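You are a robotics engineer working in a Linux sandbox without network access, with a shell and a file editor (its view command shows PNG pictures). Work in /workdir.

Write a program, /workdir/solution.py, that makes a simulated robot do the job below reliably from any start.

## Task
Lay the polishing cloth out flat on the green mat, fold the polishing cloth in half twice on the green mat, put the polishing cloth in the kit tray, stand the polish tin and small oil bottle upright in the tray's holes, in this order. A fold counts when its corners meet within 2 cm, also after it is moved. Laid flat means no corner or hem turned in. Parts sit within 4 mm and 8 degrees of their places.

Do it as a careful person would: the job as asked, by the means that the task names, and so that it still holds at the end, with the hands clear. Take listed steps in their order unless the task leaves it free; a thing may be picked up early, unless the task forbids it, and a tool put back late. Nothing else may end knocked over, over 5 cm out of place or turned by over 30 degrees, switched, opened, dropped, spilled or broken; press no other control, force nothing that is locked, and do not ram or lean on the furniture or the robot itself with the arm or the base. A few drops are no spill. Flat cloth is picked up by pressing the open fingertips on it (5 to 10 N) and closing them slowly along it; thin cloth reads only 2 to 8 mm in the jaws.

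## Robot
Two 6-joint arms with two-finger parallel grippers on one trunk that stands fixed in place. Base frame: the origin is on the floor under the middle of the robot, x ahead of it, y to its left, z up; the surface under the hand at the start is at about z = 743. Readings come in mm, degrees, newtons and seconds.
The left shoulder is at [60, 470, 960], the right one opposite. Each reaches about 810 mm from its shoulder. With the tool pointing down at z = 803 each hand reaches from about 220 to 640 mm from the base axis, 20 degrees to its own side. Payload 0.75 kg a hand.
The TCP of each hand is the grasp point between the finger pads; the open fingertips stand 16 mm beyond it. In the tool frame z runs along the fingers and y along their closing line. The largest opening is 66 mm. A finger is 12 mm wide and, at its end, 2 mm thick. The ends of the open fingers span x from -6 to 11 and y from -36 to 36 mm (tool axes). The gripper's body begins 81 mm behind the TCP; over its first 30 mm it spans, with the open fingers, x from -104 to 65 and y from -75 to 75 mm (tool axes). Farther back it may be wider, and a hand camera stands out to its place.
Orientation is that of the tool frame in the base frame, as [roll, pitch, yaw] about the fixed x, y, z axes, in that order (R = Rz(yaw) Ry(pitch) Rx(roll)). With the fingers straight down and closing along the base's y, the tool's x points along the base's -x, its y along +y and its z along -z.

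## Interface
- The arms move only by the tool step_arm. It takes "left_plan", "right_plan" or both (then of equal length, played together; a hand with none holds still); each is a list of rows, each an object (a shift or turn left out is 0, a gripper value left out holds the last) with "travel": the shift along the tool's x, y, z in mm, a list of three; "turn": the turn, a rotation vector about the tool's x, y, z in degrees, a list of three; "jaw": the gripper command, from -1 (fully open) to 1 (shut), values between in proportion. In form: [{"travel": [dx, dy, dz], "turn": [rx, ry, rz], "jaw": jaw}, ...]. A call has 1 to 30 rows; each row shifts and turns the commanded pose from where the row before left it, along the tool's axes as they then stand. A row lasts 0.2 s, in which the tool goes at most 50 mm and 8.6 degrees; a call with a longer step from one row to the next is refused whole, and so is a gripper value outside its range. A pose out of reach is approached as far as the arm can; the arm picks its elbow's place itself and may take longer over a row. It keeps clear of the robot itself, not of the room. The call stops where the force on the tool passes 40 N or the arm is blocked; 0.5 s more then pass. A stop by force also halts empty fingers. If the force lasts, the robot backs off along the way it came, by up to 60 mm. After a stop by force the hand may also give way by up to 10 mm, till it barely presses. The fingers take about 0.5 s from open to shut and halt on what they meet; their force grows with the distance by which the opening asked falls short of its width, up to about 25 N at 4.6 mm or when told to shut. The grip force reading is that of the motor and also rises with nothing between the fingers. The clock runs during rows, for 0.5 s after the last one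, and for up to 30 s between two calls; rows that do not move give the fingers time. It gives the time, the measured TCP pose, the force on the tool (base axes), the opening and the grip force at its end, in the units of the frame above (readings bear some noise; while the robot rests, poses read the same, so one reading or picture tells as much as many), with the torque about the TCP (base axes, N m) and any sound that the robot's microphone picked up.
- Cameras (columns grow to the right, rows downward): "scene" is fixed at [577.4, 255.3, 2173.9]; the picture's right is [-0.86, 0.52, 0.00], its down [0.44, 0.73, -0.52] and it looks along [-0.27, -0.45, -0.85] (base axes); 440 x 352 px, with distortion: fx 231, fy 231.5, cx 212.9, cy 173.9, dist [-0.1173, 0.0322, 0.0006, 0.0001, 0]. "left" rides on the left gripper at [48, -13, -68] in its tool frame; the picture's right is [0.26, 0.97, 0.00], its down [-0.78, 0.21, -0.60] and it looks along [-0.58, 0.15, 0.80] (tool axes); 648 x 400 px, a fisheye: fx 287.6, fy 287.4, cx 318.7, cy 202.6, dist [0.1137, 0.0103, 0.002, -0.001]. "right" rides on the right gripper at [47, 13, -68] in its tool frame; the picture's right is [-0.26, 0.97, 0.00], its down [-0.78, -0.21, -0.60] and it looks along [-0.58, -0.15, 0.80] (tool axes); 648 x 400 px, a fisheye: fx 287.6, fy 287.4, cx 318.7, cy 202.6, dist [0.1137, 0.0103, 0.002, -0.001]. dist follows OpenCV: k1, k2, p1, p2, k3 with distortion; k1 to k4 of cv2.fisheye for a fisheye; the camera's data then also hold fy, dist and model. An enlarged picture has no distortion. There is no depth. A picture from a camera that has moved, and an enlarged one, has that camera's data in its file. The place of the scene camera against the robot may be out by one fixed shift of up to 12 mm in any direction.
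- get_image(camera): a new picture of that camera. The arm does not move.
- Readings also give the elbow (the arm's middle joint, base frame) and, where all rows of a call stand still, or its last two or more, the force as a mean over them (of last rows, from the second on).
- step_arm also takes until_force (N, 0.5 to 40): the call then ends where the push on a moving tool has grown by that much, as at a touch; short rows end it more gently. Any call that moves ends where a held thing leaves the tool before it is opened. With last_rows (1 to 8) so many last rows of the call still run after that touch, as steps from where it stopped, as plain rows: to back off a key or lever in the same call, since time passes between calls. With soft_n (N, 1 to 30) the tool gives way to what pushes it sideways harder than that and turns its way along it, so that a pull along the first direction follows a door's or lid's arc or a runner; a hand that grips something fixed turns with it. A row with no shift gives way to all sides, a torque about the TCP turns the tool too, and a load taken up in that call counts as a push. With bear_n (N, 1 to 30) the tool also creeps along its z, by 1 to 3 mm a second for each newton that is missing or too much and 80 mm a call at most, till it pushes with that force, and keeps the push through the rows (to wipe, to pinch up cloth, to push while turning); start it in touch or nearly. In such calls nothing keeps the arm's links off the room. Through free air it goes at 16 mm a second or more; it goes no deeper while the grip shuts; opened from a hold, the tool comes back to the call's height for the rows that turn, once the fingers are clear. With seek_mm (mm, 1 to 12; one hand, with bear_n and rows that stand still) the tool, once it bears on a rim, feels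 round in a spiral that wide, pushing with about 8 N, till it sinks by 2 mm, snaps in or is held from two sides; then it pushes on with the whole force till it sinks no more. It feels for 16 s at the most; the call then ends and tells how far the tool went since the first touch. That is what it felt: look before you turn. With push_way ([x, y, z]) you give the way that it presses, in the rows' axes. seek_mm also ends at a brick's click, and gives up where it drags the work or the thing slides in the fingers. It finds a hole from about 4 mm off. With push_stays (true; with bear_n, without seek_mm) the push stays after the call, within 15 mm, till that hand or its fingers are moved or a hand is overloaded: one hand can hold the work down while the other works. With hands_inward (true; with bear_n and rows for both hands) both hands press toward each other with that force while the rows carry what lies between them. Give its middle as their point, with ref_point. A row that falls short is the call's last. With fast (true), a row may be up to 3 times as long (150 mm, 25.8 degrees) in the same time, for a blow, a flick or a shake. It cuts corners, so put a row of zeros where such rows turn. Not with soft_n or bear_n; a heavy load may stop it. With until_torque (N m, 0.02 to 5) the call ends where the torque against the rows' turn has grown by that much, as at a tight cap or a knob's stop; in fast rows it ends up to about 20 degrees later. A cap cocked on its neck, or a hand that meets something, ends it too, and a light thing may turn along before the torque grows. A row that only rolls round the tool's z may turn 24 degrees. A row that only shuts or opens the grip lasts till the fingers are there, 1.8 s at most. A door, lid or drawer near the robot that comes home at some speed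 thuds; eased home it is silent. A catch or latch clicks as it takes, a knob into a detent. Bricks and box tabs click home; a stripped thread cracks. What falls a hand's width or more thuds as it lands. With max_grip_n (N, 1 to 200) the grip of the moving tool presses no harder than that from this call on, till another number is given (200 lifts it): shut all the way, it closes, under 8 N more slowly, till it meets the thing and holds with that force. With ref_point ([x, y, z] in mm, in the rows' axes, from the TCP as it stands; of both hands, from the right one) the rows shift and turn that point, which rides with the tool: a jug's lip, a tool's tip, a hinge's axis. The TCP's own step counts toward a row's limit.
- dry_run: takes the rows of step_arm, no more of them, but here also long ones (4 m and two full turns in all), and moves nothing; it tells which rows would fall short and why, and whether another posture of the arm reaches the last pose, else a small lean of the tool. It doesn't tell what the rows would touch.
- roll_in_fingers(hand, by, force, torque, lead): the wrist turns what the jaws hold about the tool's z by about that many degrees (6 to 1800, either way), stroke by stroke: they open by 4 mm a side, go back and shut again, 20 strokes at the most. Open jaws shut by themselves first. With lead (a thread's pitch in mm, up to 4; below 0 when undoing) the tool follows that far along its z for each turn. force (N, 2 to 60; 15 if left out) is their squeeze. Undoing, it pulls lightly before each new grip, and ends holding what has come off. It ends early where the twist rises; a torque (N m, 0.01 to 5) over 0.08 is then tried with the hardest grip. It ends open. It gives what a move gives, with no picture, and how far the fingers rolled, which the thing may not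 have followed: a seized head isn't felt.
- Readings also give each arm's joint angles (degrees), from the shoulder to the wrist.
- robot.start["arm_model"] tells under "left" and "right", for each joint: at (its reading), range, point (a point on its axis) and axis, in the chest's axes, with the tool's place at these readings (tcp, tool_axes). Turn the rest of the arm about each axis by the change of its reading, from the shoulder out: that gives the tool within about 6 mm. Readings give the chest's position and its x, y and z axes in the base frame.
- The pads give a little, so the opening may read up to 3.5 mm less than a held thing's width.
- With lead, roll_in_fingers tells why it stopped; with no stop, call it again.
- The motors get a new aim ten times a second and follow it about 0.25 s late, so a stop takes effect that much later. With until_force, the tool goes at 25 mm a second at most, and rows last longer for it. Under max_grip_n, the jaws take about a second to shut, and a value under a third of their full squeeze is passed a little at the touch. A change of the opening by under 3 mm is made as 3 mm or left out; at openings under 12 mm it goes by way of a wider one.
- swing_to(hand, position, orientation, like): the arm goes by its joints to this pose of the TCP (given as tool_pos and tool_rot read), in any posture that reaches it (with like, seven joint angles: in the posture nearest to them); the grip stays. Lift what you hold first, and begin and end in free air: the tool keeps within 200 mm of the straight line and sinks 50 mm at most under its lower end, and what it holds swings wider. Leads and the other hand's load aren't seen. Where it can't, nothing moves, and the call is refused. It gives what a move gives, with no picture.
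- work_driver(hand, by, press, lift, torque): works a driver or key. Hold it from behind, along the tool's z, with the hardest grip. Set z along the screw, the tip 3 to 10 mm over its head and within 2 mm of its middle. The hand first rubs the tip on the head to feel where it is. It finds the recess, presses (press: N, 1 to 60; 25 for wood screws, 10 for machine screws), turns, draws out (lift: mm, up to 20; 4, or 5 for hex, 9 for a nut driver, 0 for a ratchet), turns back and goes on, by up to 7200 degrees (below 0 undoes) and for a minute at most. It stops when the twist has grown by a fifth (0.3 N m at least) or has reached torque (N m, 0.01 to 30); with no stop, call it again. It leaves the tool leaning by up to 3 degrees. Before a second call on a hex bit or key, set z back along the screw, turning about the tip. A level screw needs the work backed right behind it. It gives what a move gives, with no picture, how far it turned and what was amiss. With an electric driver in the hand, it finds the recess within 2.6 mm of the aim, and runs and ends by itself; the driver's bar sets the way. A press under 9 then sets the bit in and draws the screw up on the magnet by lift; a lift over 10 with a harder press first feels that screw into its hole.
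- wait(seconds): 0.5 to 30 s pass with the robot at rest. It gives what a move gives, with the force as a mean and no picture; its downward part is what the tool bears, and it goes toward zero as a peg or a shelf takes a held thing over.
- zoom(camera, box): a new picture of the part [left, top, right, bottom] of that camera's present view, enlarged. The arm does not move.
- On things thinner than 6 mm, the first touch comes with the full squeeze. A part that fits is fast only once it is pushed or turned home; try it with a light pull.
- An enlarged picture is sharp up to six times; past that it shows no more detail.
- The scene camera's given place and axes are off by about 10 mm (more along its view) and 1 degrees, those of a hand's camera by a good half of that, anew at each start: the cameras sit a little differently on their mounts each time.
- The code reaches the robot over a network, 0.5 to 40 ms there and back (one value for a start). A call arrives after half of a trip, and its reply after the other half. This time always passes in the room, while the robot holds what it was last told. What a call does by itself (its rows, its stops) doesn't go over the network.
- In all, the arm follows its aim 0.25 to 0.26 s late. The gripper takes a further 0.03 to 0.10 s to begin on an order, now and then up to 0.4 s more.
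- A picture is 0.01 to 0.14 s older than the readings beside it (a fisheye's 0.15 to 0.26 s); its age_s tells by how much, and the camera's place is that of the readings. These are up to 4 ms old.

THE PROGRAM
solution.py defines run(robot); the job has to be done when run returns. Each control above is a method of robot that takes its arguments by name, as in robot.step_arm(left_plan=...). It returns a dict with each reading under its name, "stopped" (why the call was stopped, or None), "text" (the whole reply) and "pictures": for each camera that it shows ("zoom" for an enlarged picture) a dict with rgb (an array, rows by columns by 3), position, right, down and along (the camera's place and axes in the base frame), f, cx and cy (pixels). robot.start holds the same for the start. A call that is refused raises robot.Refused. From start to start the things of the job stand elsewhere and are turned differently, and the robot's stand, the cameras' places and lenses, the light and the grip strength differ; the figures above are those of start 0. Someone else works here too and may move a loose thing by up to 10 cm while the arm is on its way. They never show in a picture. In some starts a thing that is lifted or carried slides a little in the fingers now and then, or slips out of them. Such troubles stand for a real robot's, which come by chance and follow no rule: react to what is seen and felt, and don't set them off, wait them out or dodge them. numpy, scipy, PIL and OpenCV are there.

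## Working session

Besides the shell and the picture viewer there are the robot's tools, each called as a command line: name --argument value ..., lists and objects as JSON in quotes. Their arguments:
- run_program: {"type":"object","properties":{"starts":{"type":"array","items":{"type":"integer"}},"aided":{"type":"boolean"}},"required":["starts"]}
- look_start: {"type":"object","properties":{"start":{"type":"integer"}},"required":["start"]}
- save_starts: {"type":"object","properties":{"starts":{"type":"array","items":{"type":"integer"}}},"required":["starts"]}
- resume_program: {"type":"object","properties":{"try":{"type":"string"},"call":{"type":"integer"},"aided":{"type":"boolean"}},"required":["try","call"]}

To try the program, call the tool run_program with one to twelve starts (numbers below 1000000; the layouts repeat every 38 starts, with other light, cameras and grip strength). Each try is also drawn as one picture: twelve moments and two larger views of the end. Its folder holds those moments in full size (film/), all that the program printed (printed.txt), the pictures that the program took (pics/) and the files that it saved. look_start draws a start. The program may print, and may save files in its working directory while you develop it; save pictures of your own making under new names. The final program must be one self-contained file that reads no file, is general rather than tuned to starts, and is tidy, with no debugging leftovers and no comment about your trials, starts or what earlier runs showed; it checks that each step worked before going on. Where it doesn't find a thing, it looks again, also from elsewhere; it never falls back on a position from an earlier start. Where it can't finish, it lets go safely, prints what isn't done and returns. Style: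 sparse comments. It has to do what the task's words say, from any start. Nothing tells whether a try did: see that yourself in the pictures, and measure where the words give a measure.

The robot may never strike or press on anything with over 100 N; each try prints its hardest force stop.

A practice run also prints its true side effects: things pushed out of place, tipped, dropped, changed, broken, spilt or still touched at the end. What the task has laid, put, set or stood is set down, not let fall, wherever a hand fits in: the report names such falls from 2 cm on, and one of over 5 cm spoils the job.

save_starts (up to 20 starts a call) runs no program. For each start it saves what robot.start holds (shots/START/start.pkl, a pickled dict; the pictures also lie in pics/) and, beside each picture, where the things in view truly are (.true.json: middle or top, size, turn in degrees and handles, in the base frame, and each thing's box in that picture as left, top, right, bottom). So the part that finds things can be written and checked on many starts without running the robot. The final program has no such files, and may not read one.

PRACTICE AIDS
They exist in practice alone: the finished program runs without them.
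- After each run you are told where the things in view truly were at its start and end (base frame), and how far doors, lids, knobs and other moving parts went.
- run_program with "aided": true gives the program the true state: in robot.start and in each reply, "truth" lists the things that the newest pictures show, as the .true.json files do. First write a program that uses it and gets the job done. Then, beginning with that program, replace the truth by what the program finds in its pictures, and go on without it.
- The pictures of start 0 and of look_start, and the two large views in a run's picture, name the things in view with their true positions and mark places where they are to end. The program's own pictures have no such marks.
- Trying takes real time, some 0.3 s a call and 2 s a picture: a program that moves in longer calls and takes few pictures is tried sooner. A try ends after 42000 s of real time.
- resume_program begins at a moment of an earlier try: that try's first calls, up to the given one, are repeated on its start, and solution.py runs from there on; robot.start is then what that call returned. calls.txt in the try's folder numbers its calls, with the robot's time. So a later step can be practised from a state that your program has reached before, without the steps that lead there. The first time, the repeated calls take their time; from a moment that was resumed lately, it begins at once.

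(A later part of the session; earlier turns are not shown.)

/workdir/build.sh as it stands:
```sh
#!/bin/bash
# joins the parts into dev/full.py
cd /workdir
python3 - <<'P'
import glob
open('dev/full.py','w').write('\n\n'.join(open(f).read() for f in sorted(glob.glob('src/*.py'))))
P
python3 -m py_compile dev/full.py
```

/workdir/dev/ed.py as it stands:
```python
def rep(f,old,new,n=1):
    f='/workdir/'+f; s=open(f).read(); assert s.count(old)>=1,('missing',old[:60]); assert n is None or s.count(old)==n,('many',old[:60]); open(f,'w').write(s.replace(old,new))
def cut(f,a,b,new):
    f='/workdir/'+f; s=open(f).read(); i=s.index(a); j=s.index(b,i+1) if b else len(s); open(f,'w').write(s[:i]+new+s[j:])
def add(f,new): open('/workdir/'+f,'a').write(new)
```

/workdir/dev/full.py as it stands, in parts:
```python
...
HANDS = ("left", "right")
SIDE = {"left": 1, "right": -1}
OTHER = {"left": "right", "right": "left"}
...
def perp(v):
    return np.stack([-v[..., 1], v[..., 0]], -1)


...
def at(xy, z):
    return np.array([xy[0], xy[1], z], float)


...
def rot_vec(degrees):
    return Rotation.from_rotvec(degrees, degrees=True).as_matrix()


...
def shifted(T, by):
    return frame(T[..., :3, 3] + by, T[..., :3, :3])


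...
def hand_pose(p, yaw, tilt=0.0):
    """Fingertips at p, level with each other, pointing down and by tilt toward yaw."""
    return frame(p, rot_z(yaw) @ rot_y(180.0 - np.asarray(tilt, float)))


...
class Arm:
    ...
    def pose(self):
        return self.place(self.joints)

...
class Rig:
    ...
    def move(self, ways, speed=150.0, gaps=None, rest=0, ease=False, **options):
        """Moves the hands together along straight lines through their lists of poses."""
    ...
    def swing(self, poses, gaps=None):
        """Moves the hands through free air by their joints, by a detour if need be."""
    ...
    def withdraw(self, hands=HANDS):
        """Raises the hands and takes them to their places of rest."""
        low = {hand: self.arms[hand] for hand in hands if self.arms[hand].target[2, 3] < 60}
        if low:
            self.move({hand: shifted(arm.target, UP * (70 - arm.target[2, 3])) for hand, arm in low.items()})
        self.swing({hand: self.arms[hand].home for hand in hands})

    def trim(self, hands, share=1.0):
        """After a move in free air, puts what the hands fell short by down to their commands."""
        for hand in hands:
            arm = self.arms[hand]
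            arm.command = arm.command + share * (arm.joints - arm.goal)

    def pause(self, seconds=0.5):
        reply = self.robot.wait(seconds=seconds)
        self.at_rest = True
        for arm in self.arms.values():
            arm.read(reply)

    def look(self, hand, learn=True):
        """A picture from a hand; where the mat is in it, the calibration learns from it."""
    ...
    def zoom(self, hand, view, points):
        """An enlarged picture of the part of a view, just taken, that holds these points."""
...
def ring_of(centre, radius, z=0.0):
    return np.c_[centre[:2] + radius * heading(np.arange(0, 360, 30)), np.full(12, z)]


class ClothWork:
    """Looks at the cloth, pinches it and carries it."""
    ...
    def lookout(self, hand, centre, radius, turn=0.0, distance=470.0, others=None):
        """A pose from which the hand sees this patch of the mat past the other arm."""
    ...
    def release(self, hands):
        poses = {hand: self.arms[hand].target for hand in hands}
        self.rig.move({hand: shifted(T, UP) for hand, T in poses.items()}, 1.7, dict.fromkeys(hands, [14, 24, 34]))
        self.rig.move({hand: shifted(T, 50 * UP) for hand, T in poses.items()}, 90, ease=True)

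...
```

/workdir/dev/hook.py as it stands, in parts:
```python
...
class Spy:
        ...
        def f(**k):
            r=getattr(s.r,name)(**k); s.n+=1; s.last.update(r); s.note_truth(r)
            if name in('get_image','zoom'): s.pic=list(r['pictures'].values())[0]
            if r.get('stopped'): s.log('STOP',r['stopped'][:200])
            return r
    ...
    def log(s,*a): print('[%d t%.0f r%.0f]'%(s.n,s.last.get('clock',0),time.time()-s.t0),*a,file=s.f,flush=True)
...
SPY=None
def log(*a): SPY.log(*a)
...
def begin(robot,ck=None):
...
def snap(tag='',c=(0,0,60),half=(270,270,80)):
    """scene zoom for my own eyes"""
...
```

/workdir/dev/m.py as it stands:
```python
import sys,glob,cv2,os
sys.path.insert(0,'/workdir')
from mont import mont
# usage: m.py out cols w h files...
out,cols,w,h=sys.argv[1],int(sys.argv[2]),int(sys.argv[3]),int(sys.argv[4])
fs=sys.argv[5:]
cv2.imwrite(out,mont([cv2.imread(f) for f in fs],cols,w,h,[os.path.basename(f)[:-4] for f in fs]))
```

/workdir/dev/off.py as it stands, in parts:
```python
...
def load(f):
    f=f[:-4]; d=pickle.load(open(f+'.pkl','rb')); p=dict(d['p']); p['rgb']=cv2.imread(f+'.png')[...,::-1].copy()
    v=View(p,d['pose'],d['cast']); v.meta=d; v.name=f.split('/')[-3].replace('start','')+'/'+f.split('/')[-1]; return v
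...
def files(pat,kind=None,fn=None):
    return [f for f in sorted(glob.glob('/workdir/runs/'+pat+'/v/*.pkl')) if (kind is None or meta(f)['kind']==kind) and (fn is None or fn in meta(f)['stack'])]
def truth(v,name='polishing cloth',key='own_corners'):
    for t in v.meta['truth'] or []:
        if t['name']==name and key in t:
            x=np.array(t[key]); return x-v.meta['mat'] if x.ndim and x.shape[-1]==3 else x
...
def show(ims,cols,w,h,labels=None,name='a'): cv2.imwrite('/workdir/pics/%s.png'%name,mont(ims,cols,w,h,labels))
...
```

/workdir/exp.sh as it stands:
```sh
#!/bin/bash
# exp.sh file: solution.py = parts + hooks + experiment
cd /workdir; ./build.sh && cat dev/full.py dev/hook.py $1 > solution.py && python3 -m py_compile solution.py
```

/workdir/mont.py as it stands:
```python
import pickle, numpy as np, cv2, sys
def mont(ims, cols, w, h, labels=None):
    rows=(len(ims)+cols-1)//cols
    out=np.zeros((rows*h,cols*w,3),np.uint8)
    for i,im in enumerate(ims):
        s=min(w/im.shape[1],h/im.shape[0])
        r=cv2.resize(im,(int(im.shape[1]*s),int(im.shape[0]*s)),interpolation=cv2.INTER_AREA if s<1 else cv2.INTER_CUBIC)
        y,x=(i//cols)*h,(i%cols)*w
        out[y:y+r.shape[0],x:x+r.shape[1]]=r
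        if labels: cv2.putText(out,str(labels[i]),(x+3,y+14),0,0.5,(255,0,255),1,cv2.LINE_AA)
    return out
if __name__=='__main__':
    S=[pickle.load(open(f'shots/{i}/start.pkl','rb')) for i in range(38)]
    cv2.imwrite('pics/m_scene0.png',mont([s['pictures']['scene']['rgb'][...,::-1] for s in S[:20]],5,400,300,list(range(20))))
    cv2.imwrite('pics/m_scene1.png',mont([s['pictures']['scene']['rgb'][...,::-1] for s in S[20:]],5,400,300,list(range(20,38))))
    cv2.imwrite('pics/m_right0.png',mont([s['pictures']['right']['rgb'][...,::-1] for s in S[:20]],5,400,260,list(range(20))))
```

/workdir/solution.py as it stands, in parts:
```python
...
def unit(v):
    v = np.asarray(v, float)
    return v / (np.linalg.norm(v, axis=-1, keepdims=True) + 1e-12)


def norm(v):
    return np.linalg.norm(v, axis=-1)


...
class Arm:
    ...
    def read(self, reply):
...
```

View /workdir/pics/a.png

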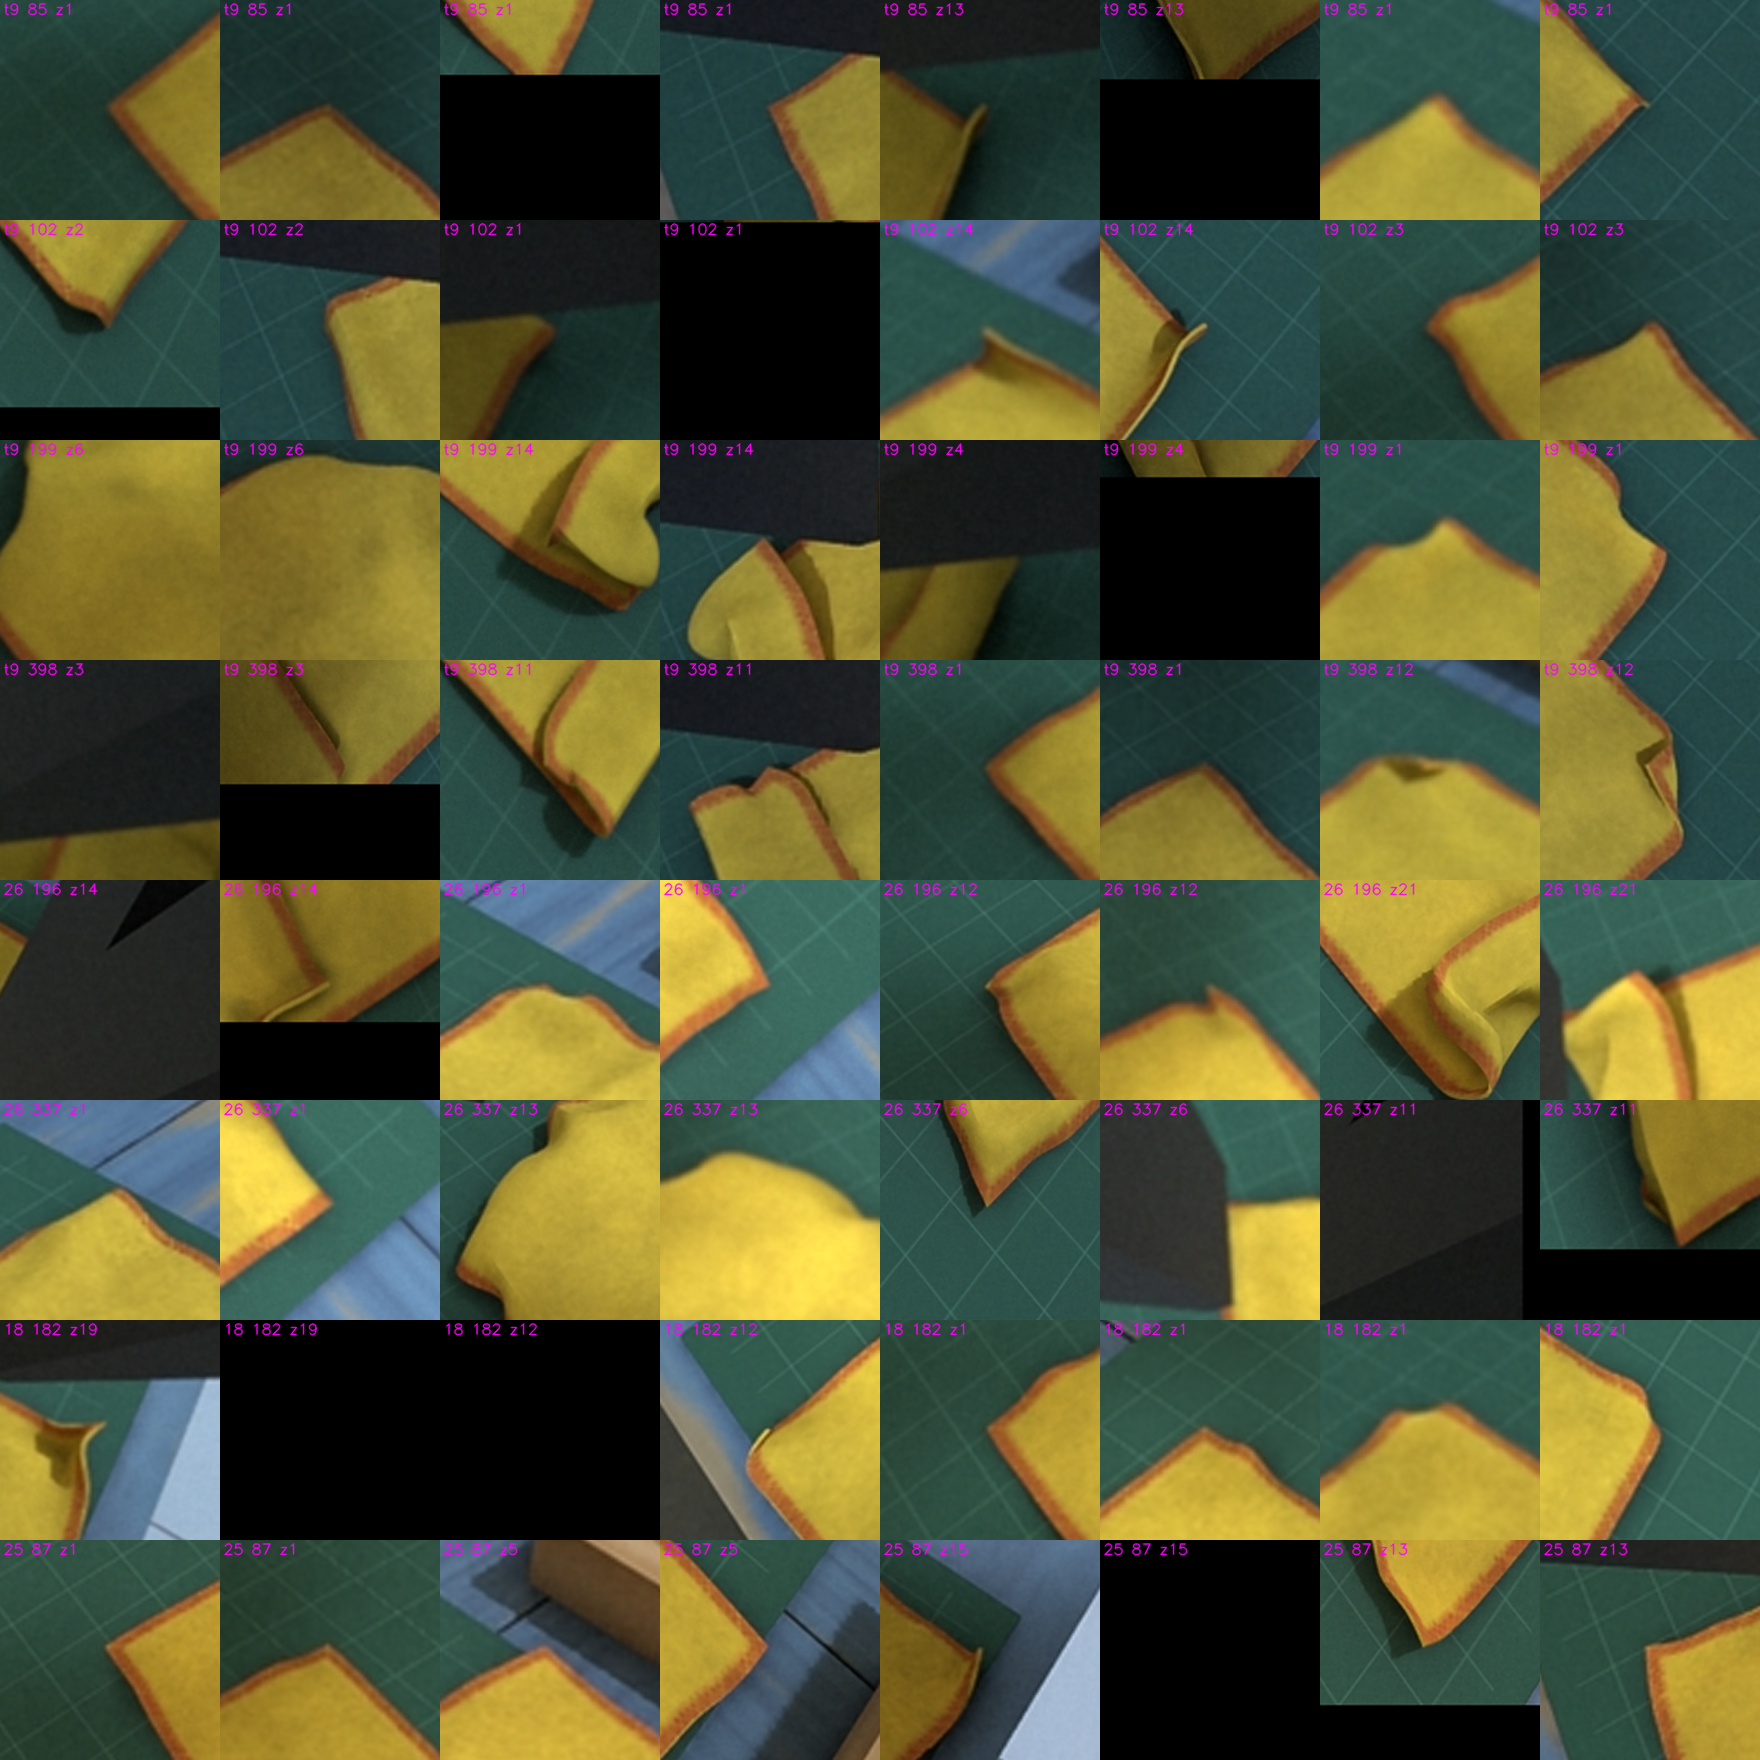

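```bash
cd /workdir && ls runs/013_start25/v | head -40 | tr '\n' ' '; python3 dev/m.py pics/a.png 2 648 400 runs/013_start25/v/0084_left.png runs/013_start25/v/0086_right.png runs/013_start9/v/0082_left.png runs/013_start9/v/0084_right.png; cat dev/t17.py; tail -5 runs/009_start4/log.txt | cut -c1-250
```

```text
0003_left.pkl 0003_left.png 0004_right.pkl 0004_right.png 0007_left.pkl 0007_left.png 0008_right.pkl 0008_right.png 0011_left.pkl 0011_left.png 0012_right.pkl 0012_right.png 0015_left.pkl 0015_left.png 0016_right.pkl 0016_right.png 0019_left.pkl 0019_left.png 0020_right.pkl 0020_right.png 0023_left.pkl 0023_left.png 0024_right.pkl 0024_right.png 0027_left.pkl 0027_left.png 0028_right.pkl 0028_right.png 0031_left.pkl 0031_left.png 0032_left.pkl 0032_left.png 0033_right.pkl 0033_right.png 0034_right.pkl 0034_right.png 0046_right.pkl 0046_right.png 0047_right.pkl 0047_right.png from off import *
rig=ideal(0); W=ClothWork(rig); A=rig.arms
a,b,c,d=np.array([[-203,-143],[-43,-143],[-43,183],[-203,183.]])
for h,m in (('left',(a,d,unit(b-a),unit(c-d))),('right',(b,c,unit(a-b),unit(d-c)))):
    print(h,[(round(o[0],2),yt(o[1]),yt(o[2][-1])) for o in W.fold_ways(h,*m)].__repr__().replace('np.float64',''))
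# best possible clearance at given y over all orientations
def allposes(h,p):
    d,t,w=(x.ravel() for x in np.meshgrid(np.arange(-90,91,15),np.arange(0,70,10),np.arange(-120,121,30)))
    o=A[h].outward(p)+d; T=frame(p,rot_z(o)@rot_y(-t)@rot_z(w)@rot_y(180.)); ok=(A[h].margin(T)>0)&(rig.room(h,A[h].solve(T))>6); return A[h].solve(T[ok]),np.c_[d,t,w][ok]
for y in (-130,0,170):
    (L,l),(R,r)=allposes('left',np.array([-195,y,12.])),allposes('right',np.array([-50,y,12.]))
    M=np.array([rig.apart({'left':q,'right':R}) for q in L]); i,j=np.unravel_index(M.argmax(),M.shape); print(y,len(L),len(R),M.max(),l[i],r[j])
    M2=M[l[:,0]==0][:,r[:,0]==0]; i,j=np.unravel_index(M2.argmax(),M2.shape); print('  outward only',M2.max(),l[l[:,0]==0][i],r[r[:,0]==0][j])
[90 t157 r366] drape (True, 292, [1.6, 2.6])
[91 t157 r367] snap laid [[113, 185, 1], [113, -142, 1], [-196, -140, 17], [-202, 173, 9]] 0.94 gaps [1.6, 2.6]
[102 t165 r383] NOTFLAT [310.3 325.4 325.1 325.5] [77.5 98.3 95.9 81.8] 324.6721423220662 0 0 [-45.9  18.1]
[103 t165 r383] snap end [[113, 185, 1], [113, -142, 1], [-203, -142, 2], [-211, 175, 6]] 0.97 gaps [66.0, 66.0]
[103 t165 r383] CHECKPOINT flat
```

View /workdir/pics/a.png

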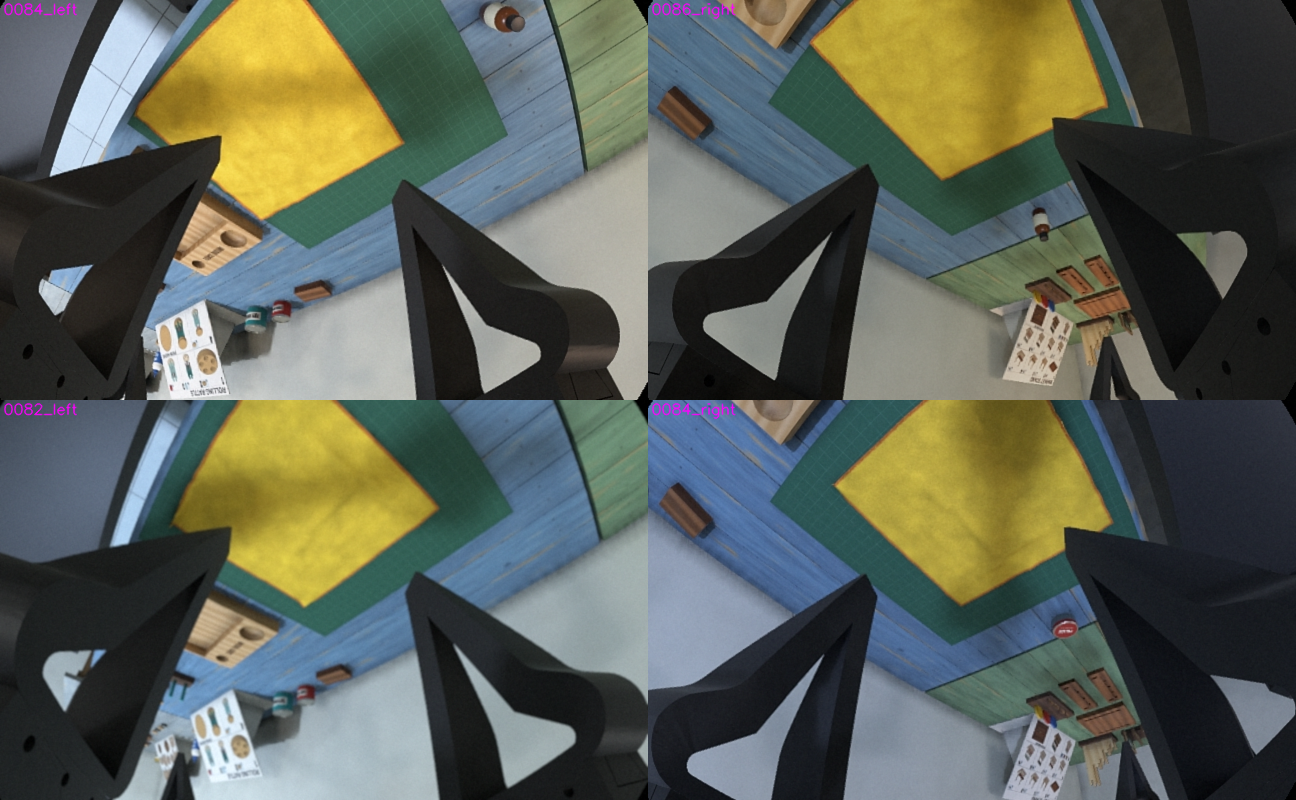

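```bash
cd /workdir && cat > dev/e7.py <<'E'
def close(rig,W,tag,C):
    P={h:W.lookout(h,C[h],40,0,200,{OTHER[h]:rig.arms[OTHER[h]].home}) for h in HANDS}
    rig.swing(P,dict.fromkeys(HANDS,66))
    for h in HANDS: v=rig.look(h); rig.zoom(h,v,ring_of(C[h],40))
    log(tag,SPY.truth().round(1).tolist(),SPY.truth(key='lies_open'))
@guarded
def run(robot):
    global SNAP
    rig=begin(robot,'009_start4/ck_103.pkl'); rig.at_rest=False; W=ClothWork(rig); SNAP=False
    rig.withdraw(); rig.trim(HANDS)
    C={'left':np.array([113,185.]),'right':np.array([113,-142.])}
    close(rig,W,'before',C)
    P={h:hand_pose(at(C[h]+[-6,-SIDE[h]*9],0),0) for h in HANDS}
    ab=lambda z,dx=0:{h:shifted(T,[dx,0,z]) for h,T in P.items()}
    rig.swing(ab(65),dict.fromkeys(HANDS,28)); rig.move(ab(14),70); rig.trim(HANDS); rig.move(ab(-4),24)
    rig.move(ab(-6),1.7,{'left':[22,17,11,6,0,0],'right':[22,17,11,6,1,1]}); rig.move(ab(40),60); snap('up')
    for h in HANDS: v=rig.look(h); rig.zoom(h,v,ring_of(rig.arms[h].pose[:3,3],30,35))
    rig.move(ab(10),40); W.release(HANDS)
    close(rig,W,'after',C); rig.pause(20); close(rig,W,'waited',C)
    P={h:hand_pose(at(C[h]+[-30,-SIDE[h]*6],0),0) for h in HANDS}
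    rig.swing(ab(65),dict.fromkeys(HANDS,0)); rig.move(ab(14),70); rig.trim(HANDS); rig.move(ab(4),24); rig.move(ab(4,45),30); rig.move(ab(50,45),60)
    close(rig,W,'stroked',C)
E
./exp.sh dev/e7.py
```

```text
(no output)
```

resume_program --try "009_start4" --call 103 --aided true

```text
start 4: the program ran to its end; ended at 175 s after 8 calls; force stops 0; side effects: none; picture: runs/014_start4/film.png
truly, at the start (base frame, mm): polishing cloth middle [576.0, -12.0, 758.0], its own corners [[541.0, 92.0, 748.0], [565.0, -12.0, 744.0], [678.0, -125.0, 745.0], [504.0, 33.0, 744.0]], 26% lying open; green mat top [493.0, -19.0, 743.0], turned -90.0 degrees; kit tray top [414.0, -404.0, 745.0], turned -90.0 degrees; polish tin middle [419.0, 273.0, 754.0], turned 114.0 degrees; small oil bottle middle [293.0, 301.0, 777.0], turned 128.0 degrees; kit tray middle [453.0, -404.0, 755.0], turned -90.0 degrees
truly, at the end (base frame, mm): polishing cloth middle [446.0, -1.0, 744.0], its own corners [[606.0, 166.0, 744.0], [606.0, -161.0, 744.0], [290.0, -161.0, 745.0], [282.0, 156.0, 749.0]], 97% lying open; green mat top [493.0, -19.0, 743.0], turned -90.0 degrees; kit tray top [414.0, -404.0, 745.0], turned -90.0 degrees; polish tin middle [419.0, 273.0, 754.0], turned 114.0 degrees; small oil bottle middle [293.0, 301.0, 777.0], turned 128.0 degrees; kit tray middle [453.0, -404.0, 755.0], turned -90.0 degrees; teak offcut middle [868.0, -379.0, 751.0], turned -102.0 degrees
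EXC Failure('a move was out of reach or in the way of something')
```

```bash
cd /workdir && python3 - <<'E'
import sys; sys.path.insert(0,'dev')
from ed import *
rep('dev/e7.py',"[-6,-SIDE[h]*9],0),0)","[-6,-SIDE[h]*9],3),-SIDE[h]*80,24)")
rep('dev/e7.py',"[-30,-SIDE[h]*6],0),0)","[-30,-SIDE[h]*6],3),-SIDE[h]*80,34)")
E
./exp.sh dev/e7.py
```

```text
(no output)
```

resume_program --try "009_start4" --call 103 --aided true

```text
start 4: the program ran to its end; ended at 231 s after 45 calls; force stops 0; side effects: none; picture: runs/015_start4/film.png
truly, at the start (base frame, mm): polishing cloth middle [576.0, -12.0, 758.0], its own corners [[541.0, 92.0, 748.0], [565.0, -12.0, 744.0], [678.0, -125.0, 745.0], [504.0, 33.0, 744.0]], 26% lying open; green mat top [493.0, -19.0, 743.0], turned -90.0 degrees; kit tray top [414.0, -404.0, 745.0], turned -90.0 degrees; polish tin middle [419.0, 273.0, 754.0], turned 114.0 degrees; small oil bottle middle [293.0, 301.0, 777.0], turned 128.0 degrees; kit tray middle [453.0, -404.0, 755.0], turned -90.0 degrees
truly, at the end (base frame, mm): polishing cloth middle [459.0, -1.0, 744.0], its own corners [[620.0, 165.0, 744.0], [623.0, -160.0, 744.0], [300.0, -166.0, 746.0], [295.0, 159.0, 748.0]], 100% lying open; green mat top [493.0, -19.0, 743.0], turned -90.0 degrees; kit tray top [414.0, -404.0, 745.0], turned -90.0 degrees; polish tin middle [419.0, 273.0, 754.0], turned 114.0 degrees; small oil bottle middle [293.0, 301.0, 777.0], turned 128.0 degrees; kit tray middle [453.0, -404.0, 755.0], turned -90.0 degrees; teak offcut middle [868.0, -379.0, 751.0], turned -102.0 degrees
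```

```bash
cd /workdir && cut -c1-220 runs/015_start4/log.txt; cat > dev/z.py <<'E'
from off import *
F=files(sys.argv[1],'zoom'); F=F[eval('slice(%s)'%sys.argv[4])] if len(sys.argv)>4 else F
show([cv2.imread(f[:-3]+'png')[::-1,::-1] for f in F],int(sys.argv[2]),int(sys.argv[3]),int(sys.argv[3]),[os.path.basename(f)[:-4] for f in F])
E
cd dev; python3 z.py 015_start4 4 400
```

```text
[110 t172 r8] before [[113.0, 185.0, 1.0], [113.0, -142.0, 1.0], [-203.0, -142.0, 2.0], [-211.0, 175.0, 6.0]] 0.97
[116 t186 r49] snap up [[127, 184, 1], [129, -141, 1], [-193, -147, 3], [-198, 178, 5]] 1.0 gaps [0.0, 0.0]
[130 t195 r63] after [[127.0, 184.0, 1.0], [129.0, -141.0, 1.0], [-193.0, -147.0, 3.0], [-198.0, 178.0, 5.0]] 1.0
[137 t218 r80] waited [[127.0, 184.0, 1.0], [129.0, -141.0, 1.0], [-193.0, -147.0, 3.0], [-198.0, 178.0, 5.0]] 1.0
[148 t231 r103] stroked [[127.0, 184.0, 1.0], [130.0, -141.0, 1.0], [-193.0, -147.0, 3.0], [-198.0, 178.0, 5.0]] 1.0
```

View /workdir/pics/a.png

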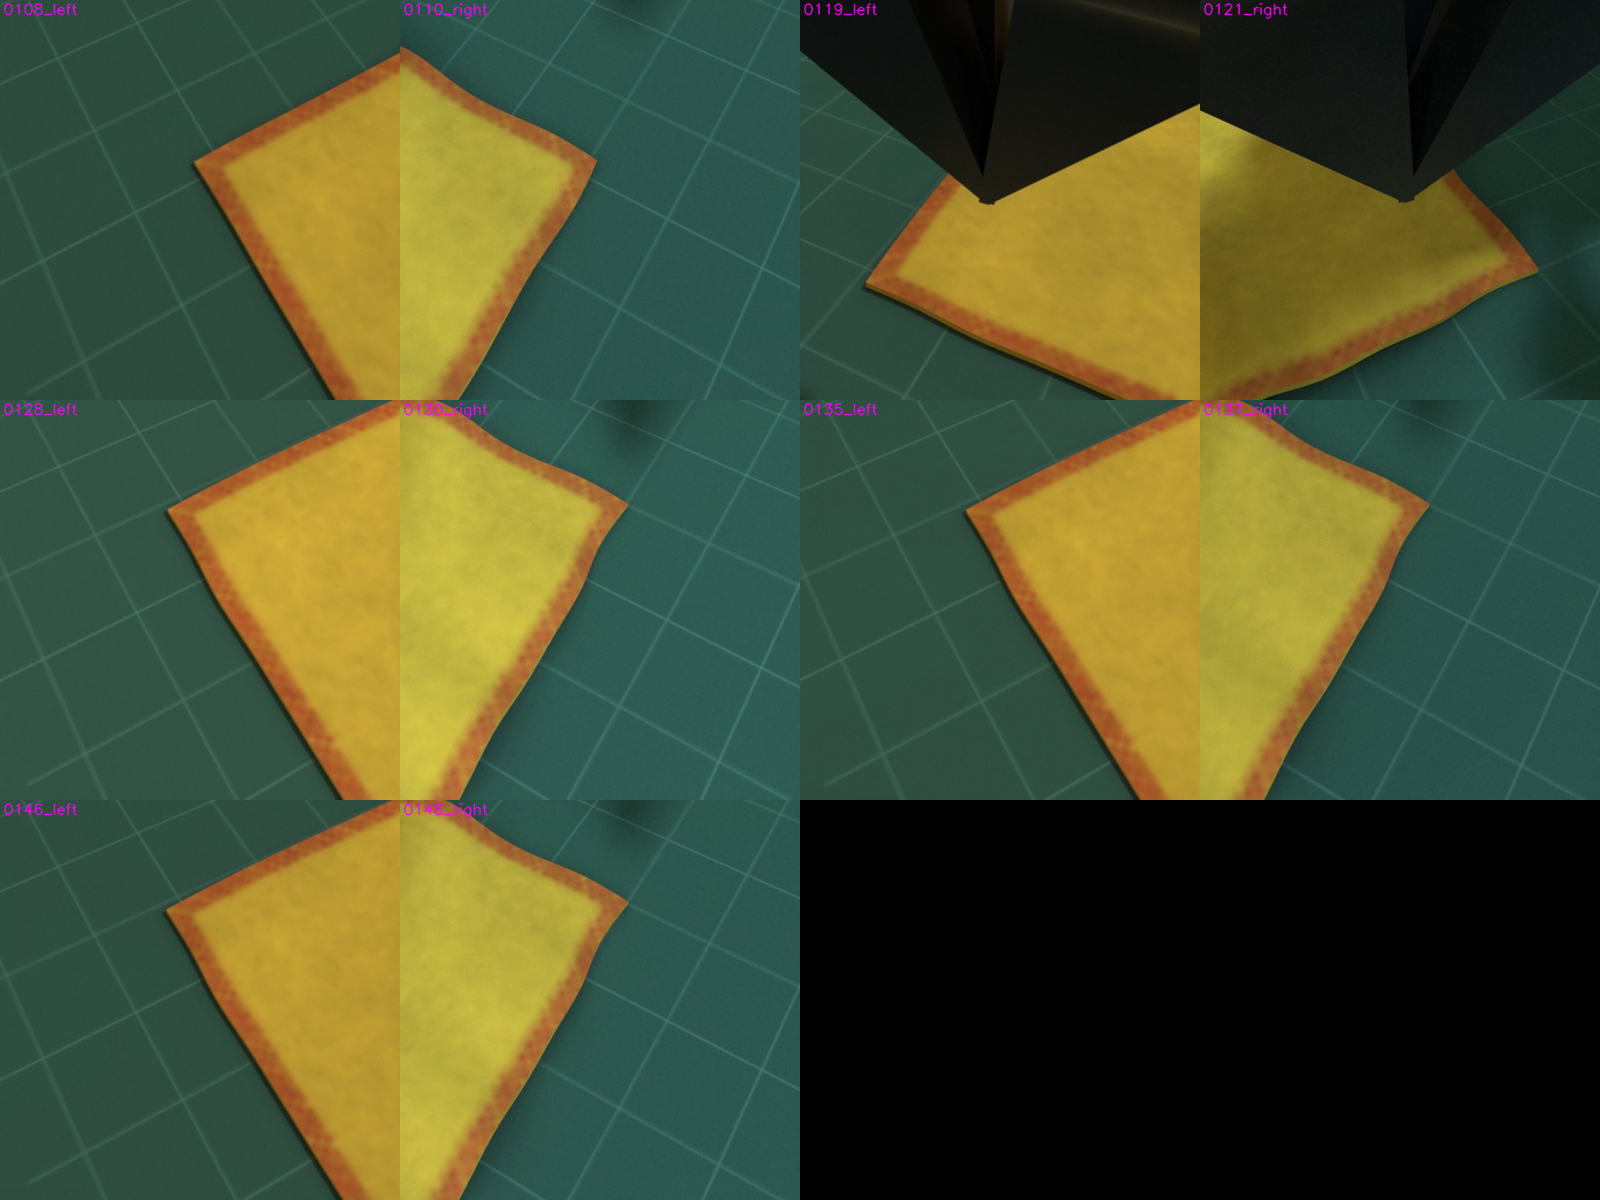

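```bash
cd /workdir && cat > dev/e7.py <<'E'
def close(rig,W,tag,C):
    P={h:W.lookout(h,C[h],40,0,200,{OTHER[h]:rig.arms[OTHER[h]].home}) for h in HANDS}
    rig.swing(P,dict.fromkeys(HANDS,66))
    for h in HANDS: v=rig.look(h); rig.zoom(h,v,ring_of(C[h],40))
    log(tag,SPY.truth().round(1).tolist(),SPY.truth(key='lies_open'))
def film(rig,V):
    rig.pause()
    for h in HANDS:
        a=rig.arms[h]; V[h].pose=a.pose@a.eye; rig.zoom(h,V[h],ring_of(a.pose[:3,3],22,a.pose[2,3]+4))
    log('film',[(a.pose[2,3].round(1),a.force[2],a.gap) for a in rig.arms.values()])
def trial(rig,W,C,d,par,tilt):
    # d: inward direction; par: overhang, gap, roll, press
    P={}
    for h in HANDS:
        o,g,r,p=par[h]; T=hand_pose(at(C[h]+d*(o-g/2)+[0,-SIDE[h]*9],7*np.sin(np.radians(tilt))),-SIDE[h]*88,tilt)
        T[:3,:3]=rot_vec(-r*at(perp(d),0))@T[:3,:3]; P[h]=T
    ab=lambda z,k=0:{h:shifted(T,[0,0,z-k*par[h][3]]) for h,T in P.items()}
    G=lambda s:{h:par[h][1]*np.array(s) for h in HANDS}
    rig.swing(ab(65),G(1)); rig.move(ab(14),70); rig.trim(HANDS); V={h:rig.look(h,False) for h in HANDS}; log([a.force[2] for a in rig.arms.values()])
    rig.move(ab(0,1),24); film(rig,V)
    for s in ([.85,.7],[.58,.45],[.2,0,0]): rig.move(ab(0,1),1,G(s),rest=len(s)); film(rig,V)
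    rig.move(ab(40),60); film(rig,V); snap('up'); log([a.pose[:3,3] for a in rig.arms.values()])
    rig.move(ab(10),40); W.release(HANDS); close(rig,W,'after',C)
@guarded
def run(robot):
    global SNAP
    rig=begin(robot,'009_start4/ck_103.pkl'); rig.at_rest=False; W=ClothWork(rig); SNAP=False
    rig.withdraw(); rig.trim(HANDS)
    trial(rig,W,{'left':np.array([113,185.]),'right':np.array([113,-142.])},np.array([-1,0.]),{'left':(21,28,4,9),'right':(14,22,5,9)},26)
    t=SPY.truth()
    trial(rig,W,{'left':t[3,:2],'right':t[2,:2]},np.array([1,0.]),{'left':(14,22,0,9),'right':(21,28,4,6)},0)
E
./exp.sh dev/e7.py
```

```text
(no output)
```

resume_program --try "009_start4" --call 103 --aided true

```text
start 4: the program ran to its end; ended at 172 s after 2 calls; force stops 0; side effects: none; picture: runs/016_start4/film.png
truly, at the start (base frame, mm): polishing cloth middle [576.0, -12.0, 758.0], its own corners [[541.0, 92.0, 748.0], [565.0, -12.0, 744.0], [678.0, -125.0, 745.0], [504.0, 33.0, 744.0]], 26% lying open; green mat top [493.0, -19.0, 743.0], turned -90.0 degrees; kit tray top [414.0, -404.0, 745.0], turned -90.0 degrees; polish tin middle [419.0, 273.0, 754.0], turned 114.0 degrees; small oil bottle middle [293.0, 301.0, 777.0], turned 128.0 degrees; kit tray middle [453.0, -404.0, 755.0], turned -90.0 degrees
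truly, at the end (base frame, mm): polishing cloth middle [446.0, -1.0, 744.0], its own corners [[606.0, 166.0, 744.0], [606.0, -161.0, 744.0], [290.0, -161.0, 745.0], [282.0, 156.0, 749.0]], 97% lying open; green mat top [493.0, -19.0, 743.0], turned -90.0 degrees; kit tray top [414.0, -404.0, 745.0], turned -90.0 degrees; polish tin middle [419.0, 273.0, 754.0], turned 114.0 degrees; small oil bottle middle [293.0, 301.0, 777.0], turned 128.0 degrees; kit tray middle [453.0, -404.0, 755.0], turned -90.0 degrees; teak offcut middle [868.0, -379.0, 751.0], turned -102.0 degrees
EXC Failure('a move was out of reach or in the way of something')
```

```bash
cd /workdir && sed 's/np.float64//g' runs/016_start4/log.txt | cut -c1-200; cd dev; sed -i "s/^F=files(sys.argv\[1\],'zoom');/F=sorted(files(sys.argv[1],'zoom'),key=lambda f:f[-8:]);/" z.py; python3 z.py 016_start4 6 300
```

```text
[105 t172 r4] Traceback (most recent call last):
  File "solution.py", line 1256, in run
    try: f(robot)
         ~^^^^^^^
  File "solution.py", line 1315, in run
    trial(rig,W,{'left':np.array([113,185.]),'right':np.array([113,-142.])},np.array([-1,0.]),{'left':(21,28,4,9),'right':(14,22,5,9)},26)
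    ~~~~~^^^^^^^^^^^^^^^^^^^^^^^^^^^^^^^^^^^^^^^^^^^^^^^^^^^^^^^^^^^^^^^^^^^^^^^^^^^^^^^^^^^^^^^^^^^^^^^^^^^^^^^^^^^^^^^^^^^^^^^^^^^^^^^^^
  File "solution.py", line 1305, in trial
    rig.swing(ab(65),G(1)); rig.move(ab(14),70); rig.trim(HANDS); V={h:rig.look(h,False) for h in HANDS}; log([a.force[2] for a in rig.arms.values()])
                            ~~~~~~~~^^^^^^^^^^^
  File "solution.py", line 577, in move
    raise Failure("a move was out of reach or in the way of something")
devmod.Failure: a move was out of reach or in the way of something
Traceback (most recent call last):
  File "/workdir/dev/z.py", line 3, in <module>
    show([cv2.imread(f[:-3]+'png')[::-1,::-1] for f in F],int(sys.argv[2]),int(sys.argv[3]),int(sys.argv[3]),[os.path.basename(f)[:-4] for f in F])
    ~~~~^^^^^^^^^^^^^^^^^^^^^^^^^^^^^^^^^^^^^^^^^^^^^^^^^^^^^^^^^^^^^^^^^^^^^^^^^^^^^^^^^^^^^^^^^^^^^^^^^^^^^^^^^^^^^^^^^^^^^^^^^^^^^^^^^^^^^^^^^^^
  File "/workdir/dev/off.py", line 18, in show
    def show(ims,cols,w,h,labels=None,name='a'): cv2.imwrite('/workdir/pics/%s.png'%name,mont(ims,cols,w,h,labels))
                                                 ~~~~~~~~~~~^^^^^^^^^^^^^^^^^^^^^^^^^^^^^^^^^^^^^^^^^^^^^^^^^^^^^^^
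cv2.error: OpenCV(4.12.0) /io/opencv/modules/imgcodecs/src/loadsave.cpp:1146: error: (-215:Assertion failed) !_img.empty() in function 'imwrite'
```

View /workdir/pics/a.png

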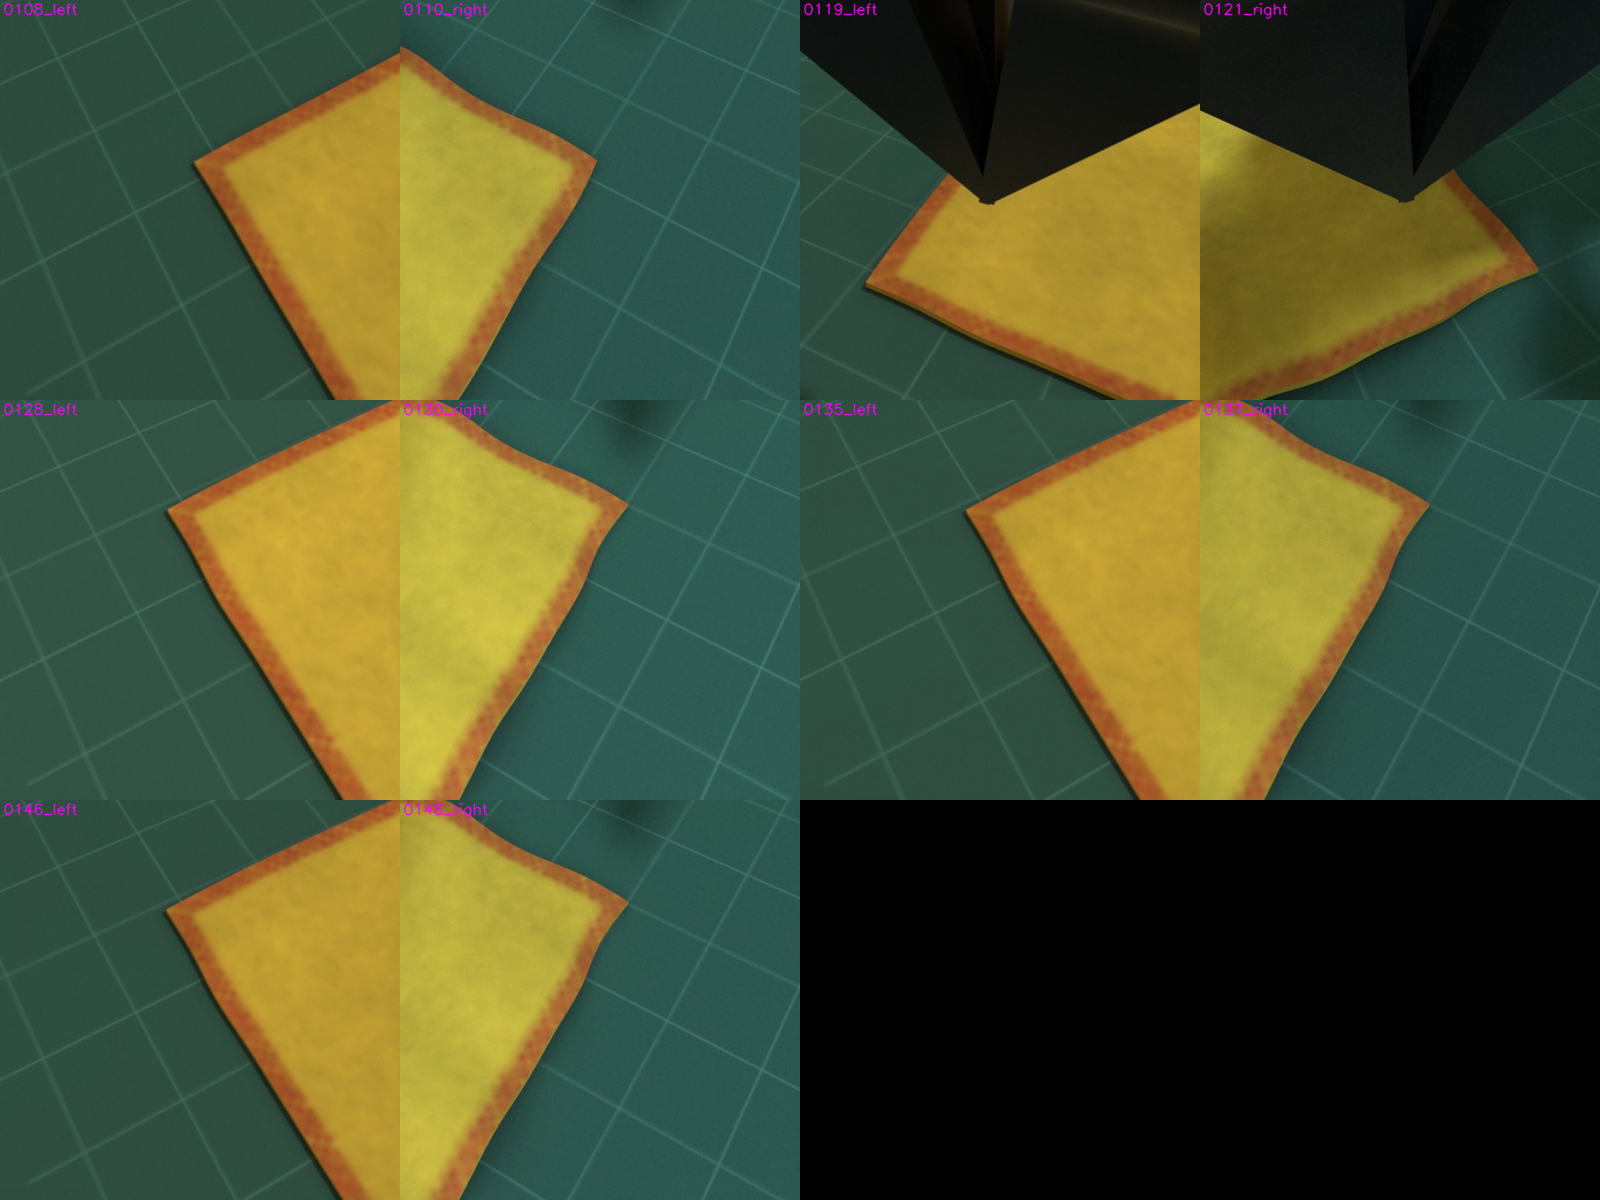

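```bash
cd /workdir && cat > dev/dry.py <<'E'
# kinematic stand-in for resumed experiments: dry.py run  (exec solution.py; pictures are the start's)
import sys,os,pickle,glob,types,numpy as np
os.makedirs('/tmp/dry',exist_ok=True); os.chdir('/tmp/dry')
G={'__name__':'sol'}; exec(compile(open('/workdir/solution.py').read(),'/workdir/solution.py','exec'),G)
meta=pickle.load(open(sorted(f for f in glob.glob('/workdir/runs/%s/v/*.pkl'%sys.argv[1]) if int(os.path.basename(f)[:4])<=int(sys.argv[2]))[-1],'rb'))
class R:
    start={}; Refused=Exception
    def __getattr__(s,n):
        def f(**k):
            r={'stopped':None,'truth':meta['truth']}; spy=G['SPY']
            for h in('left','right'):
                for row in k.get(h+'_plan',[]):
                    assert np.linalg.norm(row['travel'])<=50 and np.linalg.norm(row['turn'])<=8.6,row
                    if 'jaw' in row: spy.rig.arms[h].gap=max(2,33*(1-row['jaw']))
                spy.rig.arms[h].joints=spy.rig.arms[h].goal.copy()
            if 'camera' in k: r['pictures']={('zoom' if n=='zoom' else k['camera']):dict(spy.start['pictures'][k['camera']],rgb=np.zeros((400,648,3),np.uint8))}
            return r
        return f
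G['run'](R()); print(open('log.txt').read()[-int(sys.argv[3]) if len(sys.argv)>3 else -500:])
E
python3 - <<'E'
import sys; sys.path.insert(0,'dev')
from ed import *
rep('dev/e7.py',"T=hand_pose(at(C[h]+d*(o-g/2)+[0,-SIDE[h]*9],7*np.sin(np.radians(tilt))),-SIDE[h]*88,tilt)","d=D*[1,SIDE[h]]; T=hand_pose(at(C[h]+d*(o-g/2)+[0,-SIDE[h]*9*(d[1]==0)],7*np.sin(np.radians(tilt))),-SIDE[h]*(45 if d[1] else 90),tilt)")
rep('dev/e7.py',"def trial(rig,W,C,d,","def trial(rig,W,C,D,")
rep('dev/e7.py',"np.array([-1,0.]),{'left':(21,28,4,9),'right':(14,22,5,9)},26","unit([-1,-1.]),{'left':(22,28,4,9),'right':(15,22,5,9)},22")
E
./exp.sh dev/e7.py; python3 dev/dry.py 009_start4 103 300
```

```text
(-6.42), 2)]
[165 t0 r1] snap up [[113, 185, 1], [113, -142, 1], [-203, -142, 2], [-211, 175, 6]] 0.97 gaps [2, 2]
[165 t0 r1] [array([-208.,  166.,   40.]), array([-196., -133.,   40.])]
[174 t0 r1] after [[113.0, 185.0, 1.0], [113.0, -142.0, 1.0], [-203.0, -142.0, 2.0], [-211.0, 175.0, 6.0]] 0.97
```

resume_program --try "009_start4" --call 103 --aided true

```text
start 4: the program ran to its end; ended at 236 s after 72 calls; force stops 0; side effects: none; picture: runs/017_start4/film.png
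truly, at the start (base frame, mm): polishing cloth middle [576.0, -12.0, 758.0], its own corners [[541.0, 92.0, 748.0], [565.0, -12.0, 744.0], [678.0, -125.0, 745.0], [504.0, 33.0, 744.0]], 26% lying open; green mat top [493.0, -19.0, 743.0], turned -90.0 degrees; kit tray top [414.0, -404.0, 745.0], turned -90.0 degrees; polish tin middle [419.0, 273.0, 754.0], turned 114.0 degrees; small oil bottle middle [293.0, 301.0, 777.0], turned 128.0 degrees; kit tray middle [453.0, -404.0, 755.0], turned -90.0 degrees
truly, at the end (base frame, mm): polishing cloth middle [441.0, -1.0, 744.0], its own corners [[608.0, 156.0, 744.0], [597.0, -166.0, 744.0], [284.0, -159.0, 745.0], [284.0, 167.0, 752.0]], 100% lying open; green mat top [493.0, -19.0, 743.0], turned -90.0 degrees; kit tray top [414.0, -404.0, 745.0], turned -90.0 degrees; polish tin middle [419.0, 273.0, 754.0], turned 114.0 degrees; small oil bottle middle [293.0, 301.0, 777.0], turned 128.0 degrees; kit tray middle [453.0, -404.0, 755.0], turned -90.0 degrees
```

```bash
cd /workdir && sed 's/np.float64//g' runs/017_start4/log.txt | cut -c1-200; cd dev; python3 z.py 017_start4 6 300
```

```text
[109 t174 r6] [(2.63), (2.29)]
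[113 t176 r19] film [((1.6), (13.82), 27.5), ((3.5), (13.21), 21.8)]
[117 t178 r37] film [((1.6), (11.39), 19.2), ((3.2), (11.92), 15.2)]
[121 t181 r51] film [((1.9), (7.13), 12.8), ((3.6), (6.24), 9.6)]
[125 t188 r87] film [((2.3), (8.1), 0.0), ((4.2), (7.42), 0.0)]
[129 t191 r96] film [((35.8), (-3.45), 0.0), ((33.3), (-3.98), 0.0)]
[130 t191 r96] snap up [[128, 181, 1], [123, -141, 1], [-199, -140, 3], [-196, 185, 5]] 1.0 gaps [0.0, 0.0]
[130 t191 r96] [array([106.3, 180.1,  35.8]), array([ 106. , -141.1,   33.3])]
[139 t198 r105] after [[128.0, 181.0, 1.0], [123.0, -141.0, 1.0], [-199.0, -140.0, 3.0], [-196.0, 185.0, 5.0]] 1.0
[144 t203 r110] [(2.23), (2.77)]
[148 t206 r120] film [((0.1), (20.15), 21.8), ((-0.2), (14.32), 28.2)]
[149 t208 r133] STOP stopped in row 3 (right hand): the held thing left the tool; the commanded pose is now the measured one
[152 t209 r141] film [((0.2), (3.42), 15.3), ((-0.7), (1.64), 18.1)]
[157 t223 r215] film [((0.4), (16.26), 9.3), ((-0.5), (8.99), 13.0)]
[161 t226 r237] film [((0.5), (17.77), 1.6), ((-0.2), (10.42), 2.1)]
[165 t229 r251] film [((37.7), (-4.17), 1.5), ((38.4), (-4.27), 2.1)]
[166 t229 r252] snap up [[115, 175, 1], [104, -147, 1], [-192, -141, 40], [-193, 188, 49]] 0.95 gaps [1.5, 2.1]
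[166 t229 r252] [array([-193.4,  179.1,   37.7]), array([-191.4, -133.3,   38.4])]
[175 t236 r271] after [[115.0, 175.0, 1.0], [104.0, -147.0, 1.0], [-209.0, -140.0, 2.0], [-209.0, 186.0, 9.0]] 1.0
```

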